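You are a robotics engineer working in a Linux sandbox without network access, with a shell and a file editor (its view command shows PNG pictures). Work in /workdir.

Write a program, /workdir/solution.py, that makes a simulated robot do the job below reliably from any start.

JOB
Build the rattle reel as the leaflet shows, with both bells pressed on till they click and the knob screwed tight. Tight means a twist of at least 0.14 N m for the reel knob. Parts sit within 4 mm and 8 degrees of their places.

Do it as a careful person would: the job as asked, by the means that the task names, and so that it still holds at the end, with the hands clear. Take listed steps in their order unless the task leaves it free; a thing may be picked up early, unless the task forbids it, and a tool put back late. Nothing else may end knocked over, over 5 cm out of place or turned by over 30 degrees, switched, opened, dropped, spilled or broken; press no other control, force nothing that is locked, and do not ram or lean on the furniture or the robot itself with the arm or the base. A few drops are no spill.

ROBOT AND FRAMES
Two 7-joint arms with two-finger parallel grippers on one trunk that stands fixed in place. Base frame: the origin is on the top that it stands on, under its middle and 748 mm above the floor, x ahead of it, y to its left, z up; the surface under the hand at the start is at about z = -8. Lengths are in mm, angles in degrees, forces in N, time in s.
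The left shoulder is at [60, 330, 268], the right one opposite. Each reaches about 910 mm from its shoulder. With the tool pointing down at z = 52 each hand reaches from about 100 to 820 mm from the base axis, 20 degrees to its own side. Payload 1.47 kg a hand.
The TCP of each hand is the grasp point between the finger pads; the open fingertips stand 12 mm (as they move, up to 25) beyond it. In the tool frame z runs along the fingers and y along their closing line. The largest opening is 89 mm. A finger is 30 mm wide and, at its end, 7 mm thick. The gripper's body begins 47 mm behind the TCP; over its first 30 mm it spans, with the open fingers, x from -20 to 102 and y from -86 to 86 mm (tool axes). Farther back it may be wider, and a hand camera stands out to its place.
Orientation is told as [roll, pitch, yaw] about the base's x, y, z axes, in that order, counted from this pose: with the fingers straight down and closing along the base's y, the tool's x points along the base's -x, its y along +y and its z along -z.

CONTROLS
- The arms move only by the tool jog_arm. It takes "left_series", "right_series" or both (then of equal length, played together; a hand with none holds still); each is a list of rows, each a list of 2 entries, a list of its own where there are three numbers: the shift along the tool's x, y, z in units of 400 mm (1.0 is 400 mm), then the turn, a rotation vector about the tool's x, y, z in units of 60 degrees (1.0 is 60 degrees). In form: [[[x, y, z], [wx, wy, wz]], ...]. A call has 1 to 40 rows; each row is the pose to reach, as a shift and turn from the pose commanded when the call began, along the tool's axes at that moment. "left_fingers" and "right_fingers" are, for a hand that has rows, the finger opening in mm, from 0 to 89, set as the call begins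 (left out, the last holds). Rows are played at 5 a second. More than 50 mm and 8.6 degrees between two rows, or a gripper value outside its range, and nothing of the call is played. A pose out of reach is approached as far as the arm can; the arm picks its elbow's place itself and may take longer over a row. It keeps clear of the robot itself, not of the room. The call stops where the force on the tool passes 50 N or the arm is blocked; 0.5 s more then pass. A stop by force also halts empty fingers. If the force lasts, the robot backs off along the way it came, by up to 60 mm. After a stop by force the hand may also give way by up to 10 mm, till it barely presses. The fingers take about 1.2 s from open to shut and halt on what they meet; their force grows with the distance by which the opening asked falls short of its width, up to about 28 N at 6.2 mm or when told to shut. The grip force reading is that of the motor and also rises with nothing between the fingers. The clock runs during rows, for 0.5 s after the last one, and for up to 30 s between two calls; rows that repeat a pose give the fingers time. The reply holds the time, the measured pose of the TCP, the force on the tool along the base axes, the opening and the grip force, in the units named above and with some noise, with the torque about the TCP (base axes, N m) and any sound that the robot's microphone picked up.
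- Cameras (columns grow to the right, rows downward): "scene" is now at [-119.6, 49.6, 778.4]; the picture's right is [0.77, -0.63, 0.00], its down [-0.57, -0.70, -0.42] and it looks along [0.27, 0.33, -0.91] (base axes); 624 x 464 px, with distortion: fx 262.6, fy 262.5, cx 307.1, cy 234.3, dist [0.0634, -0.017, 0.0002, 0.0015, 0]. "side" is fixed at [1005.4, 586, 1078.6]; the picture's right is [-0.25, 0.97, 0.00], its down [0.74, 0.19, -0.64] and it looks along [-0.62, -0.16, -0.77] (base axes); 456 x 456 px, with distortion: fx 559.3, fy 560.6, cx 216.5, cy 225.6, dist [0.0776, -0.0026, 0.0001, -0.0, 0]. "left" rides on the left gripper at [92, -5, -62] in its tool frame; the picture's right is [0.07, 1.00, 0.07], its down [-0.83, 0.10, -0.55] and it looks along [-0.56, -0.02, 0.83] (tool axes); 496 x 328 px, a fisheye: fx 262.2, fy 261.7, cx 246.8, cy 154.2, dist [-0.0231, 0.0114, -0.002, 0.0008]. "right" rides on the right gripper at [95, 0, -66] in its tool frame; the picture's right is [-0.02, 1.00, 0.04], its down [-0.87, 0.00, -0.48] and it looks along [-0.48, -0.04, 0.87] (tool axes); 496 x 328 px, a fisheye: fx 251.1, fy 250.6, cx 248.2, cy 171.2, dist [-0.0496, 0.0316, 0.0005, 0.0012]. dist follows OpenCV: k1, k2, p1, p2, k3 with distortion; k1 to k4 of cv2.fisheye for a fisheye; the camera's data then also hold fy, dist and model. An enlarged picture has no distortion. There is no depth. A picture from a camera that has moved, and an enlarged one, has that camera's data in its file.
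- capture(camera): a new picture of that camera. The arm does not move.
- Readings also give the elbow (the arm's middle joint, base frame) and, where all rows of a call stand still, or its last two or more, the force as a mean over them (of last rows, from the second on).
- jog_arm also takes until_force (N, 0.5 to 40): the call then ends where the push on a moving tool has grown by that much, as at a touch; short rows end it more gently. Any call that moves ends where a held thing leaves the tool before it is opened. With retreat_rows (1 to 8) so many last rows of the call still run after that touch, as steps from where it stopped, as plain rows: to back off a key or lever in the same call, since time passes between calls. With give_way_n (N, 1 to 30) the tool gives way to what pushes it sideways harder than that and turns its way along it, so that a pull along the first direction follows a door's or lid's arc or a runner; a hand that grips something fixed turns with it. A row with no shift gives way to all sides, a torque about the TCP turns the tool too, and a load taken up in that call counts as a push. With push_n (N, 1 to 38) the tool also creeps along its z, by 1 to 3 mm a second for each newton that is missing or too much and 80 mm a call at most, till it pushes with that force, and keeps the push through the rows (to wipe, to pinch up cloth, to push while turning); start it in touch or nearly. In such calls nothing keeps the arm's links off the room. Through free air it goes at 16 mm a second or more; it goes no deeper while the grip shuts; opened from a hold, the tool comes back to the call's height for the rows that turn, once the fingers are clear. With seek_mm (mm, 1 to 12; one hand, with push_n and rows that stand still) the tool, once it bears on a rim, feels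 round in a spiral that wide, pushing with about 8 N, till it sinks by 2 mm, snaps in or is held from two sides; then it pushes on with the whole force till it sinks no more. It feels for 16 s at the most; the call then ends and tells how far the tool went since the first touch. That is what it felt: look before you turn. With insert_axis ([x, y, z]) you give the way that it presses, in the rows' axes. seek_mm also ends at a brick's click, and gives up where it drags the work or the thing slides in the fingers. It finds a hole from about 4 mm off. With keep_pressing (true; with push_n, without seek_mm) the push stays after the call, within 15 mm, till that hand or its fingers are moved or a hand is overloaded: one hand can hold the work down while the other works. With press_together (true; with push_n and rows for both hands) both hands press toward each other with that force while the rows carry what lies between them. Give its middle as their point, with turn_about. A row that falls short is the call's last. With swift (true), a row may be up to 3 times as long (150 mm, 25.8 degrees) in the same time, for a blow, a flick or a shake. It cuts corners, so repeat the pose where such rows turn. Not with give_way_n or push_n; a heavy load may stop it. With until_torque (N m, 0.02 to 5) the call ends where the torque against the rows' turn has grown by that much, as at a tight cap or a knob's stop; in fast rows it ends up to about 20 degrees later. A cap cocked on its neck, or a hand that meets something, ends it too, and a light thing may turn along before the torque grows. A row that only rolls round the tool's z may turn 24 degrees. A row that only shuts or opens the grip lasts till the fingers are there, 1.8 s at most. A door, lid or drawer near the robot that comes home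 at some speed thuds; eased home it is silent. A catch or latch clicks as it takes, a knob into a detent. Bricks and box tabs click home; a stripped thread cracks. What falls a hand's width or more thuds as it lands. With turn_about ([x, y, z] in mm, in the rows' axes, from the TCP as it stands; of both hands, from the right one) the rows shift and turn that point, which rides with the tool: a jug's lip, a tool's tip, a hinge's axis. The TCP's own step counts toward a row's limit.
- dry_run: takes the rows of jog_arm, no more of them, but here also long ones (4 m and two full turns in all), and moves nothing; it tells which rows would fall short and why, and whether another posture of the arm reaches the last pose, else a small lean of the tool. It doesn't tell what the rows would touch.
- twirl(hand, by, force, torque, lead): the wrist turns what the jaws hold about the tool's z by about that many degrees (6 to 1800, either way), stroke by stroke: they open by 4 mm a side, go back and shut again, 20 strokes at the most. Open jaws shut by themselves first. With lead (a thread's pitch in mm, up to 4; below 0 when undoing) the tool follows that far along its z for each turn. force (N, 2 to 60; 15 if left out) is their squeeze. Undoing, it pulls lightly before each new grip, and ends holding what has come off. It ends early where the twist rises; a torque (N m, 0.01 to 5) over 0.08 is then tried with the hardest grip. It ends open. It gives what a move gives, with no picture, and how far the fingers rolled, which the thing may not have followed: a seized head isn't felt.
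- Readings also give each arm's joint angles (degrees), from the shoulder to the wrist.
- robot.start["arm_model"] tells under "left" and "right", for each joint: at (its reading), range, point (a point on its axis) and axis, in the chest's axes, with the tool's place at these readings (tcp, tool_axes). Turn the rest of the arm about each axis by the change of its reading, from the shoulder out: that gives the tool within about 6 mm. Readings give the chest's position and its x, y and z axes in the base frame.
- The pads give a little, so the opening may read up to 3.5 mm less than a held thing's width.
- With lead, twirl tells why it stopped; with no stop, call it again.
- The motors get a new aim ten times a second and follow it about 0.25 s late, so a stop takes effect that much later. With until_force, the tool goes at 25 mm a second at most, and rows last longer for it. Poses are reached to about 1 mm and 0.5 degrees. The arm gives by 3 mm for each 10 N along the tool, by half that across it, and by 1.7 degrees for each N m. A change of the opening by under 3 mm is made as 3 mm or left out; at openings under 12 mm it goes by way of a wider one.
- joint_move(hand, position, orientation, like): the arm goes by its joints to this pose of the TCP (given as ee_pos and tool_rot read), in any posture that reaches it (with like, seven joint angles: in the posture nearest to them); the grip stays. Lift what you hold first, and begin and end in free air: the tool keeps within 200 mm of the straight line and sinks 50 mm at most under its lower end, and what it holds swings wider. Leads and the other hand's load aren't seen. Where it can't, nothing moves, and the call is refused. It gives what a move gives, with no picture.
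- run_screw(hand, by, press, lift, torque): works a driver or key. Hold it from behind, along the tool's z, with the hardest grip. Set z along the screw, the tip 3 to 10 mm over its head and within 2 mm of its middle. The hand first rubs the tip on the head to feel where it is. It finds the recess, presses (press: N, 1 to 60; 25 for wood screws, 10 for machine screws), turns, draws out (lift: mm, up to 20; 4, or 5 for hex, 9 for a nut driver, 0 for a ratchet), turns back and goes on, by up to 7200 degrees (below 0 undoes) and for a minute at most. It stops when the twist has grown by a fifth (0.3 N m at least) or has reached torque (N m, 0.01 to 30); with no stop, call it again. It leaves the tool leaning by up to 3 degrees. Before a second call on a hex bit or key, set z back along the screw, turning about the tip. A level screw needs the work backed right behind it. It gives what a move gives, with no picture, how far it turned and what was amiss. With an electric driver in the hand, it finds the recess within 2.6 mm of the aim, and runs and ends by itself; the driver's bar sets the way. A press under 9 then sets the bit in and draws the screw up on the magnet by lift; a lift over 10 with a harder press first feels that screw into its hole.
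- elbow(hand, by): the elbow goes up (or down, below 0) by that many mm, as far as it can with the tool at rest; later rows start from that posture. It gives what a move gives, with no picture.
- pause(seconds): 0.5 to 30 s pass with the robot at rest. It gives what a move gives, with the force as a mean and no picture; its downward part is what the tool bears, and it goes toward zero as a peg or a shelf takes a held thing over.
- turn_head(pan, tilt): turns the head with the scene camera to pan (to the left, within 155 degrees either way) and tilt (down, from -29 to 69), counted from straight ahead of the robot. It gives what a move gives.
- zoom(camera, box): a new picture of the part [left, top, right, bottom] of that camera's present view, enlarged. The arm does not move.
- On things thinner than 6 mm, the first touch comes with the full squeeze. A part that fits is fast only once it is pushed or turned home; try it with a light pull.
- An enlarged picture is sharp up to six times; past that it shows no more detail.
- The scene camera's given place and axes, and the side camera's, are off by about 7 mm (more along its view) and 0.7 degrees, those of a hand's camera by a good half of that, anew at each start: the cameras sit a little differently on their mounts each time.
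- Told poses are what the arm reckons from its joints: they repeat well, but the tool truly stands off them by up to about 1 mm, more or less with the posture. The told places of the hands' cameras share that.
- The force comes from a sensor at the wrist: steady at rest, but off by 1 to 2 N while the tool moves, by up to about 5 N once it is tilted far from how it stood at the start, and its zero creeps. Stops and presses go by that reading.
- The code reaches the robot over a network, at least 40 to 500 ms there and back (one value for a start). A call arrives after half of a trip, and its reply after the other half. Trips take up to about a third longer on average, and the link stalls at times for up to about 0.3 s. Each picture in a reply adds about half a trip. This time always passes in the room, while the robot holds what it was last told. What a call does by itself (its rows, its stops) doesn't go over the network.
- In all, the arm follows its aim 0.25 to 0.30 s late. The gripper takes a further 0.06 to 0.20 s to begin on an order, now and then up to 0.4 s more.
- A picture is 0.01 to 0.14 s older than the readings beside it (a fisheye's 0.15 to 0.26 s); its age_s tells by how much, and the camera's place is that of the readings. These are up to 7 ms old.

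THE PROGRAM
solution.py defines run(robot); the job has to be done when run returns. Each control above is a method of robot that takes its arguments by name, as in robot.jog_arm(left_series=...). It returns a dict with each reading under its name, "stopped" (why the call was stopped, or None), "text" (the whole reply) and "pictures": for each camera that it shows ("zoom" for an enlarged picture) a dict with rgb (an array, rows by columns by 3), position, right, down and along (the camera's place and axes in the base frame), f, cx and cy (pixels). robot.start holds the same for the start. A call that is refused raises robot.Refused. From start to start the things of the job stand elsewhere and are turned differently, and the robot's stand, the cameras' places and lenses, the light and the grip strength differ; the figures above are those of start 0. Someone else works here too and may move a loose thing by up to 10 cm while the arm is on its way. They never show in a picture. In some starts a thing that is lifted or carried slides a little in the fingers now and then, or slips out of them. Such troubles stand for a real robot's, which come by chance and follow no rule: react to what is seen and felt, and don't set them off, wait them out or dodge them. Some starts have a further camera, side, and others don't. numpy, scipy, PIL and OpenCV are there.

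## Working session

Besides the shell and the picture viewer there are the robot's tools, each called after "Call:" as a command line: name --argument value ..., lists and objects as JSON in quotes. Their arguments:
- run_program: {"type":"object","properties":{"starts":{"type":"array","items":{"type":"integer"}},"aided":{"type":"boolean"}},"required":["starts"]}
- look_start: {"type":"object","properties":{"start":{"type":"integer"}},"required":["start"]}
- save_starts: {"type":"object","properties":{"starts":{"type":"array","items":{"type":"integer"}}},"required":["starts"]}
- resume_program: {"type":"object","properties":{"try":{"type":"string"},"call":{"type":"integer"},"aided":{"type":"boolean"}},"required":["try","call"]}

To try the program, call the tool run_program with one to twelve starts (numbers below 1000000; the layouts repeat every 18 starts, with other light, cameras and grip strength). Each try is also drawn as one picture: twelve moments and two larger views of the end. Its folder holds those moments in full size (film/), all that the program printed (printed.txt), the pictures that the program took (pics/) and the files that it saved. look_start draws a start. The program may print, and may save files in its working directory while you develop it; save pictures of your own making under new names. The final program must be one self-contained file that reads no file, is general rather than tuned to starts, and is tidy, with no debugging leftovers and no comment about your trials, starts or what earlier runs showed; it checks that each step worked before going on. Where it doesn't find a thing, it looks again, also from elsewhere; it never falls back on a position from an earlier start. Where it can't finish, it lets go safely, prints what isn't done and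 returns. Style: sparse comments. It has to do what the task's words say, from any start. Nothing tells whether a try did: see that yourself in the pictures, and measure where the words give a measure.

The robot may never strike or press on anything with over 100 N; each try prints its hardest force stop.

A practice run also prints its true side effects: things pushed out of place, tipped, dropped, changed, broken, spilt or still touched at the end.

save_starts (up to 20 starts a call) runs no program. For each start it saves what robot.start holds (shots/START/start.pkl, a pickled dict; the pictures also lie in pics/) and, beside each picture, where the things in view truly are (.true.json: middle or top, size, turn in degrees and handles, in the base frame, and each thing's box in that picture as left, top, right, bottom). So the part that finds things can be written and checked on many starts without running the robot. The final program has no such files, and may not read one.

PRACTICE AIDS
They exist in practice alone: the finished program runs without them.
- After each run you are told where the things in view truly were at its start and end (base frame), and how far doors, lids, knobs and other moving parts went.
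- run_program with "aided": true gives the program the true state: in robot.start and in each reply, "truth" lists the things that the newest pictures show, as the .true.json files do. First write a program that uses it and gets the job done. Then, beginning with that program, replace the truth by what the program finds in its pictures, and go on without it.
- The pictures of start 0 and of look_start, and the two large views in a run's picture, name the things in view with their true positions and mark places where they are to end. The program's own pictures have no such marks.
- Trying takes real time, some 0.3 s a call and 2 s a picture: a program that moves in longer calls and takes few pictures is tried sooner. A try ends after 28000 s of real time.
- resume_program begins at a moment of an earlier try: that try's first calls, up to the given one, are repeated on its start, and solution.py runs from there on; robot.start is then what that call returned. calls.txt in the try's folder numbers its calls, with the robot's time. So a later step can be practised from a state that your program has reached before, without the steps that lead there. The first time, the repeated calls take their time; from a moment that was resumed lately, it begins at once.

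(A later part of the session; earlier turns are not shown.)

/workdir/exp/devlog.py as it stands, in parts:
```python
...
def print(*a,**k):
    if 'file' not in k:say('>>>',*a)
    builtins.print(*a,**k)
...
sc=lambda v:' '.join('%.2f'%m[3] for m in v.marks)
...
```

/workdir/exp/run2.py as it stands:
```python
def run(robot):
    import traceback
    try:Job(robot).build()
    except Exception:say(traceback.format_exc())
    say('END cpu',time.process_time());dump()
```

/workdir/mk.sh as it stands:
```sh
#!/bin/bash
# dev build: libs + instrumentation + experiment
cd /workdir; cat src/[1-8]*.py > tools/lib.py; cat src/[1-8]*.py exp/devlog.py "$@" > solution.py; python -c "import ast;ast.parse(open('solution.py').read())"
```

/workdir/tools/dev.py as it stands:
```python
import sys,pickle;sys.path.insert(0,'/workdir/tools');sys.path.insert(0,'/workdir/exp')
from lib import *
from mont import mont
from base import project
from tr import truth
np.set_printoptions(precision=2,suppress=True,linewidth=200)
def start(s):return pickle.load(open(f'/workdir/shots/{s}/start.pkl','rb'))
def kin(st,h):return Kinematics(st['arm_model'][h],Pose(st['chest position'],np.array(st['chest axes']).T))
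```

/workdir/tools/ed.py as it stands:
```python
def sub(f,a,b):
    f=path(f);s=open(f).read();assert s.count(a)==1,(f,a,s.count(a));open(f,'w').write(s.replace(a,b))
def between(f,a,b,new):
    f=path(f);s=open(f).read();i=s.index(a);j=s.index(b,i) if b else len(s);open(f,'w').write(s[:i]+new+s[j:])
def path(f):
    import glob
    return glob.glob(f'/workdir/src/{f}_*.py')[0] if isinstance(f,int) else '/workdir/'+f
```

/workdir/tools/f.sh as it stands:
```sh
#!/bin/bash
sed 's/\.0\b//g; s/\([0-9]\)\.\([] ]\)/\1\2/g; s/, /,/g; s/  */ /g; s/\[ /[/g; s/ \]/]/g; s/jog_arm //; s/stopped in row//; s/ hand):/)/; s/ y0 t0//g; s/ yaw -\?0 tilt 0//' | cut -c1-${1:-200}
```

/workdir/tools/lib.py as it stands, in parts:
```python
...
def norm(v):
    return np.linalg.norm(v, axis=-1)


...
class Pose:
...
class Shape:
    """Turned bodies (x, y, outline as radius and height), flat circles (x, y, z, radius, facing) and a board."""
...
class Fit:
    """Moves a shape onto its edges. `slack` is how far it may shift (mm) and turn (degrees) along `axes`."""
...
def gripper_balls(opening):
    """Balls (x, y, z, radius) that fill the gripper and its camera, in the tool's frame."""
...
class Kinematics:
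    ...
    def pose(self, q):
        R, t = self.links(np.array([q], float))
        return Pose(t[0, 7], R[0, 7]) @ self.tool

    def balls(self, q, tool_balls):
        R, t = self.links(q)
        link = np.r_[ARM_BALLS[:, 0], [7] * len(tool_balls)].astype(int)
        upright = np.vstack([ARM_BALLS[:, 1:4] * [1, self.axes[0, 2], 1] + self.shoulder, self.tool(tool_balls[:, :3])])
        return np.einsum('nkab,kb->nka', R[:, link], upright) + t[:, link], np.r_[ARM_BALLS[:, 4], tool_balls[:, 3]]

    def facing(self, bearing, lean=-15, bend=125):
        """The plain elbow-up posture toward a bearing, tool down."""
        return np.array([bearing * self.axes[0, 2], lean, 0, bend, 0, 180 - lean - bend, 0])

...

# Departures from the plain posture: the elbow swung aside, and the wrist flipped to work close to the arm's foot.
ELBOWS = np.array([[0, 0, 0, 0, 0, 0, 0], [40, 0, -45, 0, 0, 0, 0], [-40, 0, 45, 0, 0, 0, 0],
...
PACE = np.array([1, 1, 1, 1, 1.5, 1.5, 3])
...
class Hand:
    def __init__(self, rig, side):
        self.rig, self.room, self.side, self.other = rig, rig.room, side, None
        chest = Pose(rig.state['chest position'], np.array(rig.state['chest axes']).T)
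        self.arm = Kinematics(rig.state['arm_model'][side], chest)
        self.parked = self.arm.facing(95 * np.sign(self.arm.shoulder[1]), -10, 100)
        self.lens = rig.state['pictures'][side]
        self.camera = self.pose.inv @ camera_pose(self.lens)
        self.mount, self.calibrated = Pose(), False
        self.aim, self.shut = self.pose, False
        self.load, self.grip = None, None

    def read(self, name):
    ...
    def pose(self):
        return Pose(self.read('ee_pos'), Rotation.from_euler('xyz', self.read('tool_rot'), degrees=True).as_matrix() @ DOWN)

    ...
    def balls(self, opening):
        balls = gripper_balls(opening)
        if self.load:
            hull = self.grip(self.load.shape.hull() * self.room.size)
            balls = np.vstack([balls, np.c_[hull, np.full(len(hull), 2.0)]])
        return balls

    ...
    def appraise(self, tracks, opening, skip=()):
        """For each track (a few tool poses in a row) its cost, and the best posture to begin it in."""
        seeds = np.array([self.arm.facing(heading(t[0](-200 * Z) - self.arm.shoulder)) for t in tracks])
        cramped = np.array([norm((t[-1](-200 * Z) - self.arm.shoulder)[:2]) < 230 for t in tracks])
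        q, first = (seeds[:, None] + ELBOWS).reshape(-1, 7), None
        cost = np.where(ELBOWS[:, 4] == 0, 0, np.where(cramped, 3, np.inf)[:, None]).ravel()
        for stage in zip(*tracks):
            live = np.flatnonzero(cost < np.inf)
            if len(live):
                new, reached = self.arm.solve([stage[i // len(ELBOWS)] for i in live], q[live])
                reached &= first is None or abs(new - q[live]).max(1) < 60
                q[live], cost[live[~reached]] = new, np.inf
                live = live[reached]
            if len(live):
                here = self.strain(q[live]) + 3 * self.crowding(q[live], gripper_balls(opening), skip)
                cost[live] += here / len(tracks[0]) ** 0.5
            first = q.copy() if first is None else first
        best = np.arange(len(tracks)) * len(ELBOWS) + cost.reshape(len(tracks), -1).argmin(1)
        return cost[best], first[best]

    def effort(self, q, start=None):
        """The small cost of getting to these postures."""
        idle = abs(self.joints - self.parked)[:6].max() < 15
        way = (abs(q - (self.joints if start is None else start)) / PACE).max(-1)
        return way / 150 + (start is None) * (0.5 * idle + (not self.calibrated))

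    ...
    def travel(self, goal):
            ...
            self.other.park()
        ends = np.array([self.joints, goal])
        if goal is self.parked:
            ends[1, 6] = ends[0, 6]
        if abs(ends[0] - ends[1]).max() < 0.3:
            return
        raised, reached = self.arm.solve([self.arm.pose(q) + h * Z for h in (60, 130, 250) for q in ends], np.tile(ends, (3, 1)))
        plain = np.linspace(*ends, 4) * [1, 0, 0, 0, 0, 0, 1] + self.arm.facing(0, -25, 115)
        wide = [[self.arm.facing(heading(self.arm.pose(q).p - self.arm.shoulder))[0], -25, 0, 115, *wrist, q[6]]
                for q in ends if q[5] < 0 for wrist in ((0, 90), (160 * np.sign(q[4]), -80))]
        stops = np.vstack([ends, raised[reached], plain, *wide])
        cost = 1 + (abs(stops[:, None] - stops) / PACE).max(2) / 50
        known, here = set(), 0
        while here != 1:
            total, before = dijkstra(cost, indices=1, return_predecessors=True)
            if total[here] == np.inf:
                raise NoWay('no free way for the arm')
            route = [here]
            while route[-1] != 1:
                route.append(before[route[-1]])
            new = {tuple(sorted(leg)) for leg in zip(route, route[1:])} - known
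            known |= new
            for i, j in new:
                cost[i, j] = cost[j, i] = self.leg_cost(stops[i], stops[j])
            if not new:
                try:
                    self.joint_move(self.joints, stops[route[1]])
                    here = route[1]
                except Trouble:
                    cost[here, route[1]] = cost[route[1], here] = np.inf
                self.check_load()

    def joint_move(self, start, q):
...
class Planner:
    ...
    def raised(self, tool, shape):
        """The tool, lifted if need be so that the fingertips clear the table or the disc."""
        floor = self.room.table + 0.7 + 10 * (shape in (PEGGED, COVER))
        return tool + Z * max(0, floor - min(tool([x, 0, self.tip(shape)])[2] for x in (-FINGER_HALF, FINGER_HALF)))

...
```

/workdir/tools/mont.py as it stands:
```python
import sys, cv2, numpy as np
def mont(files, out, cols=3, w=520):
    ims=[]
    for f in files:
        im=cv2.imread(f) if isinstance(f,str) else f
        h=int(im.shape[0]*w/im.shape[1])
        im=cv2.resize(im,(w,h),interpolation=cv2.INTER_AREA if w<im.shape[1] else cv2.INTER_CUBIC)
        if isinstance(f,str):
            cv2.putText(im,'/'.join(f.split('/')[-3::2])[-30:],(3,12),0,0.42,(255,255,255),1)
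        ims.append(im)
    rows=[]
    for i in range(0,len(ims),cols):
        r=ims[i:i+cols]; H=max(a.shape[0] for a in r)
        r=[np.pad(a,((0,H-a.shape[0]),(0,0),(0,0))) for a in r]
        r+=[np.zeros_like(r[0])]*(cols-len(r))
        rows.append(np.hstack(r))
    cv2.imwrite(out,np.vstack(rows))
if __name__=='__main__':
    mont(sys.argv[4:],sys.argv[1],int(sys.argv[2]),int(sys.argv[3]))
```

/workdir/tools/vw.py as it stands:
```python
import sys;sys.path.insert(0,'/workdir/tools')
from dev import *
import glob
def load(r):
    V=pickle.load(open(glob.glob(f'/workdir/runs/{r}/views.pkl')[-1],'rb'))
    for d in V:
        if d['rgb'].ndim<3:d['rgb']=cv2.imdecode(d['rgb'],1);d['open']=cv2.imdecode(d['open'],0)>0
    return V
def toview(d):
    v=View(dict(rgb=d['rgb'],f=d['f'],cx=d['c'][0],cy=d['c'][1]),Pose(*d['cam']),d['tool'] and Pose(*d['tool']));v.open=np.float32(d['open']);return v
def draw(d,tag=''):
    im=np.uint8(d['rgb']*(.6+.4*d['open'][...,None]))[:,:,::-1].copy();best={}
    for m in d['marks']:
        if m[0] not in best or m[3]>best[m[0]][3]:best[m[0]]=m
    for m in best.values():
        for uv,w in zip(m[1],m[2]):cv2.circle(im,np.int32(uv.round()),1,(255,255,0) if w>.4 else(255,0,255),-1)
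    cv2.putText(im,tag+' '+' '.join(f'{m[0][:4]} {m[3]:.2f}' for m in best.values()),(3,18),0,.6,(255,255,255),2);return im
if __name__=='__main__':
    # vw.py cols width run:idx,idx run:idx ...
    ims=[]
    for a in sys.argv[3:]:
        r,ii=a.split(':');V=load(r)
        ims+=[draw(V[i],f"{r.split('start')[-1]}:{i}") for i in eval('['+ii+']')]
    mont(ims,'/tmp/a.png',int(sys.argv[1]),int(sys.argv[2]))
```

```bash
cd /workdir && grep -n "PICK cover" -A26 runs/014_start23/out.txt | head -42 | tools/f.sh 200; grep -n "rung shift" runs/014_start2[03]/out.txt | tools/f.sh 200 | grep " 0.[0-5][0-9] "
```

```text
111:[782] PICK cover disc fit right cost 6.2 lean 0 [49 15 45 124 -15 46 67] call 375
112-[788] inspect v 93 cover disc [36.6 146.3 -1.3] yaw 36.9 tilt 0 moved [-0.2 -1.4] 0.60 0.32 0.32 0.32 ERR[0.6 0.3 0.6] y-0 t0
113-[797] load v 94 cove shift [1.2 0.3 -0.7] turn [-0 0.4 0.1] 0.69 25.6 prior ERR[0.7 0.3 -0.6] y-0 t0 now ERR[0.7 0.3 -0.6] y-0 t0
114-[805] load v 95 cove shift [1.3 0.4 -0.9] turn [0.2 0 -1.3] 0.56 25.6 prior ERR[0.1 -0.1 -0.6] y-7 t0 now ERR[0.1 -0.1 -0.6] y-7 t0
115-[805] reel v 96 [257.3 55.7 -1.1] yaw 86.4 tilt 0.1 0.76 0.78 0.78 0.78 ERR[0.2 -0.4 0.5] ERR[0 -0.2 0.6] y-1 t0
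116-[822] #395 {'until_force': 6}  8 (right) touch [258.1,56.9,138.1] F [0.2,-0.1,0.2] T [0,0.02,0.02]
117-[840] #396 {'push_n': 8,'seek_mm': 3} the right tool went since the first touch: [-2.5,2,-0.8] [255.2,58.9,137.3] F [-1.8,-3.7,8.3] T [-0.13,0.07,0.02]
118-[840] slide False [-2.21 3.07 9.8] F [-1.8 -3.7 8.3] call 396 [59 0 4 133 0 47 -11]
119-[844] load v 97 cove shift [1.1 0.1 -1.2] turn [0.4 -0.7 0] 0.55 25.2 prior ERR[0.3 0.3 -0.8] y-12 t1 now ERR[0.3 0.3 -0.8] y-12 t1
120-[844] reel v 98 [255.1 57.3 -1] yaw 87.3 tilt 0.1 0.76 0.71 0.71 0.28 ERR[0.1 0.2 0.5] ERR[-0.3 -0.3 0.4] y-0 t0
121-[866] #410 {'until_force': 6}  8 (right) touch [256,58.2,137.4] F [-0.1,-0.1,0.7] T [0.01,0.03,0.02]
122-[884] #411 {'push_n': 8,'seek_mm': 3} the right tool went since the first touch: [0.4,-1.8,-0.7] [256.3,56.6,136.8] F [2,3.5,5.9] T [0.12,0.05,0.03]
123-[884] slide False [1.08 -0.82 9.27] F [2 3.5 5.9] call 411 [56 0 7 133 0 46 -15]
124-[888] load v 99 cove shift [0.2 0.4 -2] turn [0.3 -0.4 0.3] 0.56 24.1 prior ERR[1.8 0.1 0.1] y-21 t0 now ERR[1.8 0.1 0.1] y-21 t0
125-[888] reel v 100 [253.5 51.1 -1.4] yaw 90.2 tilt 0 0.39 0.24 0.73 0.73 ERR[0.5 0 0.1] y-2 t0 ERR[0 0 -0.1] y-0 t0
126-[910] #425 {'until_force': 6}  8 (right) touch [254.1,52.4,136.6] F [0.3,0,0.4] T [-0.04,0.04,0.02]
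127-[927] #426 {'push_n': 8,'seek_mm': 3} the right tool went since the first touch: [-2.3,1.8,0] [251.8,54,136.5] F [-0.9,-5.9,10.6] T [-0.12,-0.01,0.02]
128-[927] slide False [-1.83 2.65 9.39] F [-0.9 -5.9 10.6] call 426 [54 -0 10 134 0 47 -24]
129-[932] >>> Setback: the cover disc does not go on
130-[937] load v 101 cove shift [-0.1 0.3 3.8] turn [0.3 -0.2 0] 0.54 24.1 prior ERR[1.2 -0.4 -5.8] y-22 t1 now ERR[1.2 -0.4 -5.8] y-22 t1
131-[942] #433 {'until_force': 4}  8 (right) touch [345.2,-148.1,40.9] F [0.2,-0.3,-0.7] T [0.04,0.04,0.02]
132:[946] PICK cover disc fit right cost 1.4 lean 0 [32 -14 0 153 -0 41 -88] call 435
133-[948] inspect v 102 cover disc [346.4 -149.2 -1.3] yaw 52.1 tilt 0 moved [1.8 -0.4] 0.66 0.43 0.42 0.41 ERR[0.4 -0.2 0.6]
134-[948] >>> Setback: the cover disc lies otherwise than it seemed
135:[948] PICK cover disc fit right cost 1.4 lean 0 [32 -14 0 153 -0 41 -110] call 438
136-[952] inspect v 103 cover disc [346.4 -149.5 -1.3] yaw 52.1 tilt 0 moved [0 -0.3] 0.67 0.43 0.43 0.41 ERR[0.4 -0.5 0.6]
137-[966] load v 104 cove shift [1.4 0.2 -0.9] turn [0.1 0.3 0.1] 0.71 25.6 prior ERR[-0.7 -0.1 -0.6] now ERR[-0.7 -0.1 -0.6]
138-[971] load v 105 cove shift [1.4 0.1 -0.4] turn [0.1 0.5 0.1] 0.71 25.6 prior ERR[0.3 0.1 -0.8] y-0 t0 now ERR[0.3 0.1 -0.8] y-0 t0
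139-[971] reel v 106 [251.4 52.1 -1.3] yaw 92.5 tilt 0.1 0.80 0.73 0.73 0.73 ERR[0.5 -0 0.3] y-0 t0 ERR[0.9 -0.5 0.1]
140-[994] slide True [-0.24 0.37 0.23] F [-0.4 -0.2 2.2] call 463 [58 0 6 134 -0 45 -24]
141-[1002] reel v 107 [251.2 51.9 -1.4] yaw 92.5 tilt 0.1 0.66 0.69 0.69 0.50 ERR[0.2 -0.2 0.2] y-0 t0 ERR[-0.4 -0.5 0.1] y-1 t0
142-[1002] seated v 107 cover disc True 0.71 dz 1.3 ERR[0.6 -0.8 0.9]
143-[1005] PICK knob fit right cost 5.5 lean 0 [76 -5 0 145 -0 40 -74] call 469
144-[1010] inspect v 108 knob [154.5 42.5 -1.3] moved [0.2 -0.5] 0.49 ERR[0.5 0.5 0.6]
145-[1024] load v 109 knob shift [-0.9 0 0.8] turn [-0.1 2.2 0] 0.46 31.7 prior ERR[-0.2 0.5 -0.6] now ERR[-0.2 0.5 -0.6]
146-[1030] load v 110 knob shift [-0.6 0.6 0.5] turn [-0.1 2.1 0] 0.48 31.3 prior ERR[-0.8 -0.8 0.6] now ERR[-0.8 -0.8 0.6]
147-[1030] reel v 111 [251.3 51.9 -1.3] yaw 92.5 tilt 0.1 0.77 0.66 0.66 0.46 ERR[0.4 -0.1 0.3] y-1 t0 ERR[0.1 -0.8 -0] y-0 t0
148-[1041] #491 {'until_force': 4}  6 (right) touch [251.3,53.2,155.2] F [0,-0.2,0.1] T [0.09,0,0.01]
149-[1041] Traceback (most recent call last):
150- File "solution.py",line 1699,in run
151- try:Job(robot).build()
152- ~~~~~~~~~~~~~~~~^^
runs/014_start23/out.txt:92:[628] load v 68 rung shift [-0.3 -0 0.4] turn [-0.2 0.4 0] 0.44 18.4 prior ERR[-0.7 0.5 -0.7] now ERR[-0.7 0.5 -0.7]
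runs/014_start23/out.txt:102:[691] load v 77 rung shift [-1.4 -0 1.5] turn [0.1 4.5 -0] 0.36 18.4 prior ERR[-0.8 -0.6 -3.1] now ERR[-0.8 -0.6 -3.1]
```

```bash
cd /workdir && python tools/vw.py 3 500 014_start17:79,80,81 014_start23:110,77,95
```

```text
(no output)
```

View /tmp/a.png

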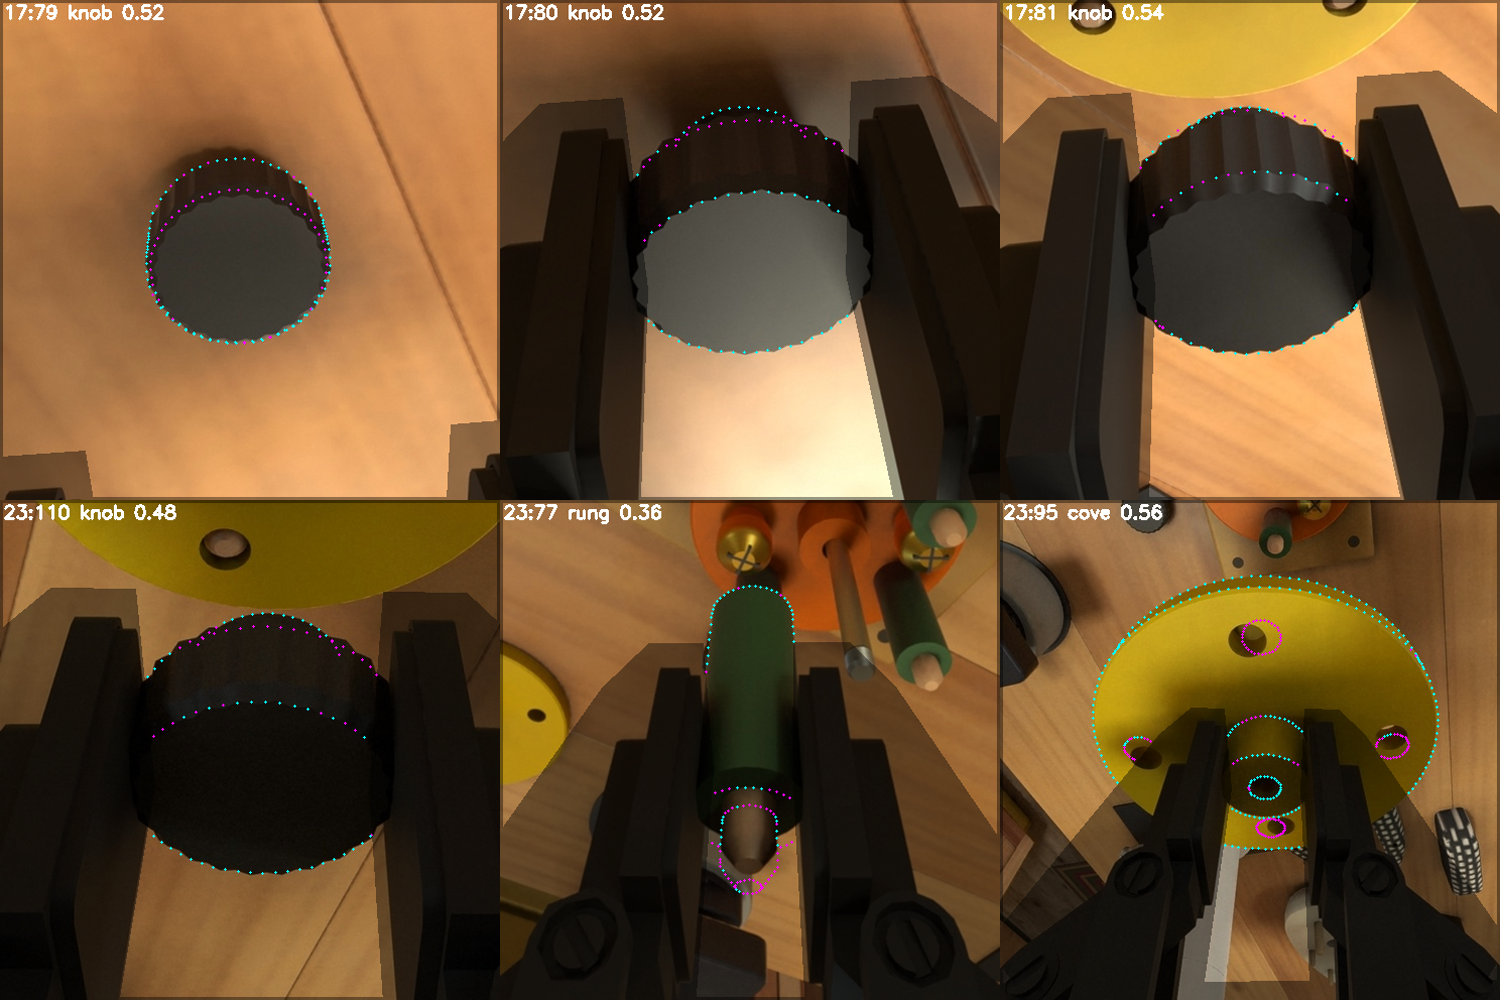

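```bash
cd /workdir && cat > /tmp/k.py <<'E'
import sys;sys.path.insert(0,'/workdir/tools')
from vw import *
D=[]
for r in('014_start17','014_start23','014_start20'):
    for i,d in enumerate(load(r)):
        ms=[m for m in d['marks'] if m[0]=='knob']
        if ms and d['tool']:
            m=max(ms,key=lambda m:m[3]);t=[t for t in d['truth'] if t['name']=='reel knob'][0]
            D.append((toview(d),m[6],np.array(t['centre'],float),f'{r[-2:]}:{i}'))
print([d[3] for d in D])
for o in ([(10,0),(10,9),(16.1,9),(16.1,19),(15.3,20)],[(10,0),(10,8),(16,8),(16,20)],[(9,0),(9,8),(16,8),(16,20)],[(9,0),(9,8),(15.7,8),(15.7,20)],[(9,0),(9,7),(15.7,7),(15.7,20)],[(9,0),(9,8),(16,8),(16,19.3),(15.4,20)],[(9,0),(9,7),(16,8),(16,19.3),(15.4,20)],[(8,0),(8,8),(16,8),(16,19.3),(15.4,20)],[(8,0),(8,7.5),(15.9,7.5),(15.9,19.5),(15.6,20)]):
    S=Shape('knob',[(0,0,o)]);sc=[];er=[]
    for v,s,c,n in D:
        f=Fit(S,v,Pose(c-Z*10*s),s,[3,3,.3,0,0,0],3);sc.append(f.score);er.append((f.pose(Z*10*s)-c)@v.tool.R)
    print(o,np.round(sc,2),'%.3f'%np.mean(sc),np.mean(er,0),np.std(er,0))
E
python /tmp/k.py
```

```text
['17:79', '17:80', '17:81', '23:108', '23:109', '23:110', '20:76', '20:77', '20:78']
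[(10, 0), (10, 9), (16.1, 9), (16.1, 19), (15.3, 20)] [0.51 0.49 0.47 0.44 0.42 0.42 0.54 0.43 0.48] 0.467 [-0.41  0.53  0.07] [0.39 0.25 0.08]
[(10, 0), (10, 8), (16, 8), (16, 20)] [0.5  0.31 0.34 0.52 0.32 0.32 0.58 0.35 0.37] 0.400 [-0.02  0.54  0.03] [0.38 0.38 0.03]
[(9, 0), (9, 8), (16, 8), (16, 20)] [0.5  0.39 0.46 0.52 0.4  0.34 0.58 0.41 0.43] 0.447 [0.29 0.61 0.07] [0.28 0.21 0.05]
[(9, 0), (9, 8), (15.7, 8), (15.7, 20)] [0.44 0.43 0.45 0.44 0.42 0.44 0.51 0.41 0.45] 0.443 [ 0.24  0.58 -0.01] [0.27 0.19 0.07]
[(9, 0), (9, 7), (15.7, 7), (15.7, 20)] [0.41 0.23 0.31 0.45 0.31 0.25 0.53 0.4  0.31] 0.356 [-0.12  0.55 -0.03] [0.53 0.22 0.07]
[(9, 0), (9, 8), (16, 8), (16, 19.3), (15.4, 20)] [0.47 0.41 0.39 0.43 0.38 0.44 0.53 0.41 0.39] 0.428 [-0.13  0.53 -0.  ] [0.36 0.27 0.07]
[(9, 0), (9, 7), (16, 8), (16, 19.3), (15.4, 20)] [0.47 0.41 0.39 0.43 0.38 0.44 0.53 0.41 0.39] 0.428 [-0.13  0.53 -0.  ] [0.36 0.27 0.07]
[(8, 0), (8, 8), (16, 8), (16, 19.3), (15.4, 20)] [0.47 0.4  0.39 0.43 0.38 0.39 0.53 0.36 0.38] 0.415 [-0.22  0.53  0.02] [0.29 0.28 0.07]
[(8, 0), (8, 7.5), (15.9, 7.5), (15.9, 19.5), (15.6, 20)] [0.49 0.35 0.33 0.46 0.31 0.28 0.58 0.35 0.3 ] 0.383 [-0.13  0.68 -0.02] [0.38 0.31 0.08]
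```

```bash
cd /workdir && cat >> /tmp/k.py <<'E'
E
sed -i '/^for o in/,$d' /tmp/k.py && cat >> /tmp/k.py <<'E'
R=[]
for r0,z0,r1,z1 in itertools.product((8.5,9,9.5,10),(7.5,8,8.5,9),(15.6,15.8,16),(19.5,20)):
    S=Shape('knob',[(0,0,[(r0,0),(r0,z0),(r1,z0),(r1,z1)])]);sc=[];er=[];tu=[]
    for v,s,c,n in D:
        f=Fit(S,v,Pose(c-Z*10*s),s,[3,3,3,.7,6,0],2,axes=v.tool.R);sc.append(f.score);er.append((f.pose(Z*10*s)-c)@v.tool.R);tu.append(f.pose.tilt)
    R.append((np.mean(sc),(r0,z0,r1,z1),np.mean(er,0),np.std(er,0),np.mean(tu)))
for r in sorted(R,key=lambda r:-r[0])[:8]:print(*r)
E
python /tmp/k.py
```

```text
['17:79', '17:80', '17:81', '23:108', '23:109', '23:110', '20:76', '20:77', '20:78']
0.5731393856433618 (9.5, 9, 16, 19.5) [-0.33  0.55  0.22] [0.45 0.28 0.44] 0.6616082974362191
0.566110335407691 (9.5, 9, 15.8, 19.5) [ 0.03  0.57 -0.33] [0.53 0.27 0.71] 0.8696681414028798
0.560644864590349 (10, 9, 16, 19.5) [-1.14  0.52  0.84] [0.95 0.31 0.82] 1.2834136108797265
0.5560208901641229 (9.5, 9, 16, 20) [-0.98  0.51  1.21] [0.8  0.31 0.7 ] 0.868669382162849
0.555547130467744 (10, 8.5, 16, 19.5) [-1.2   0.51  0.91] [0.93 0.31 0.8 ] 1.1365808138308504
0.5551436018811923 (9.5, 9, 15.8, 20) [-0.64  0.55  0.69] [0.82 0.3  0.9 ] 1.1292186913367748
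0.5544437743572611 (9.5, 9, 15.6, 19.5) [ 0.39  0.56 -0.82] [0.58 0.3  0.97] 1.3205003120376486
0.5526615354861439 (10, 9, 16, 20) [-1.76  0.51  1.81] [1.32 0.31 1.08] 1.6011022938199622
```

```bash
cd /workdir && python - <<'E'
import sys;sys.path.insert(0,'tools')
from ed import *
sub(20,"[(10, 0), (10, 9), (16.1, 9), (16.1, 19), (15.3, 20)]","[(9.5, 0), (9.5, 9), (15.9, 9), (15.9, 19.6)]")
between(60,"# Departures from","PACE =","""# Departures from the plain posture: the elbow swung aside.
ELBOWS = np.array([[0, 0, 0, 0, 0, 0, 0], [40, 0, -45, 0, 0, 0, 0], [-40, 0, 45, 0, 0, 0, 0]])
""")
sub(60,"""        cramped = np.array([norm((t[-1](-200 * Z) - self.arm.shoulder)[:2]) < 230 for t in tracks])
""","")
sub(60,"cost = np.where(ELBOWS[:, 4] == 0, 0, np.where(cramped, 3, np.inf)[:, None]).ravel()","cost = np.zeros(len(q))")
between(60,"        wide = [[","        cost = 1 + (abs(stops","        stops = np.vstack([ends, raised[reached], plain])\n")
sub(60,"known, here = set(), 0","known, here, balks = set(), 0, 0")
sub(60,"if total[here] == np.inf:\n","if total[here] == np.inf or balks > 3:\n                self.shunned.append(goal)\n")
sub(60,"cost[here, route[1]] = cost[route[1], here] = np.inf\n","cost[here, route[1]] = cost[route[1], here] = np.inf\n                    balks += 1\n")
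sub(60,"self.load, self.grip = None, None\n","self.load, self.grip, self.shown = None, None, None\n        self.shunned = []\n")
sub(60,"        return way / 150 + (start","        spite = sum(4 * ((abs(q - bad) / PACE).max(-1) < 15) for bad in self.shunned)\n        return way / 150 + spite + (start")
E
./mk.sh exp/run2.py; python - <<'E'
import sys;sys.path.insert(0,'/workdir/tools')
from data import *
for h in('left','right'):
    k=kin(start(0),h);sg=np.sign(k.shoulder[1]);print(h,k.axes.round(1).tolist(),k.axes[6]@k.tool.axis)
    q=k.facing(95*sg,-10,100);print(q,k.pose(q).p)
    for d in (-1,1):
        q=k.facing(145*sg,12,100);q[2]=55*d
        (P,),r=k.balls(q[None],np.zeros((0,4)));print(q,k.pose(q).p,k.pose(q).axis,'xrange',(P[:,0]-r).min(),(P[:,0]+r).max())
E
grep -rh "until_torque" runs/01[0-3]*/out.txt | cut -c1-260 | head -5
```

```text
left [[0.0, 0.0, -1.0], [0.0, 1.0, 0.0], [-0.0, -0.0, -1.0], [0.0, 1.0, -0.0], [-0.0, -0.0, -1.0], [0.0, 1.0, 0.0], [-0.0, 0.0, -1.0]] -0.9999999999935543
[-95. -10.   0. 100.   0.  90.   0.] [ 23.62 747.83 396.35]
[-145.   12.  -55.  100.    0.   68.    0.] [-445.9   155.55  287.3 ] [-0.03 -0.19 -0.98] xrange -487.53719595386775 165.68821499898155
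[-145.   12.   55.  100.    0.   68.    0.] [ 51.26 865.27 287.34] [ 0.17  0.09 -0.98] xrange -109.94148697209556 165.68821499898155
right [[0.0, 0.0, 1.0], [0.0, 1.0, 0.0], [-0.0, -0.0, 1.0], [0.0, 1.0, 0.0], [-0.0, -0.0, 1.0], [0.0, 1.0, 0.0], [-0.0, 0.0, 1.0]] 0.9999999999951901
[-95. -10.   0. 100.   0.  90.   0.] [  23.25 -747.52  396.27]
[-145.   12.  -55.  100.    0.   68.    0.] [-445.8  -155.12  287.21] [-0.03  0.19 -0.98] xrange -487.5885931063678 165.5554648696963
[-145.   12.   55.  100.    0.   68.    0.] [  50.82 -864.99  287.2 ] [ 0.17 -0.09 -0.98] xrange -110.13005527777915 165.5554648696963
```

```bash
cd /workdir && python - <<'E'
import sys;sys.path.insert(0,'/workdir/tools')
from data import *
k=kin(start(0),'left')
for q in ([-95,-10,0,100,0,90,0],[-140,10,55,62,-8,112,0],[-140,10,55,50,-8,130,0],[-140,10,55,60,-8,150,0],[-140,10,55,70,-8,140,0]):
    q=np.array(q,float);(P,),r=k.balls(q[None],gripper_balls(89));print(q,k.pose(q).p,k.pose(q).axis,'lo',(P-r[:,None])[5:].min(0),'hi',(P+r[:,None]).max(0))
E
python tools/mont.py 2>/dev/null; python - <<'E'
import sys;sys.path.insert(0,'/workdir/tools')
from data import *
mont([start(n)['pictures']['scene']['rgb'][:,:,::-1].astype(np.uint8) for n in (0,1,3,4,6,9,11,16,17)],'/tmp/a.png',3,480)
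E
```

```text
[-95. -10.   0. 100.   0.  90.   0.] [ 23.62 747.83 396.35] [ 0. -0. -1.] lo [-65.01 252.68 213.9 ] hi [203.72 854.84 694.68]
[-140.   10.   55.   62.   -8.  112.    0.] [ 25.94 779.76 503.8 ] [ 0.01 -0.   -1.  ] lo [-95.4  301.07 213.9 ] hi [171.92 886.88 802.11]
[-140.   10.   55.   50.   -8.  130.    0.] [ 15.75 705.65 552.02] [ 0.03 -0.11 -0.99] lo [-96.85 301.07 213.9 ] hi [171.92 821.04 853.85]
[-140.   10.   55.   60.   -8.  150.    0.] [ 20.34 613.09 516.13] [-0.   -0.59 -0.81] lo [-95.65 301.07 213.9 ] hi [171.92 807.5  808.78]
[-140.   10.   55.   70.   -8.  140.    0.] [ 26.48 645.36 464.55] [-0.02 -0.59 -0.81] lo [-94.32 301.07 213.9 ] hi [171.92 839.25 757.42]
```

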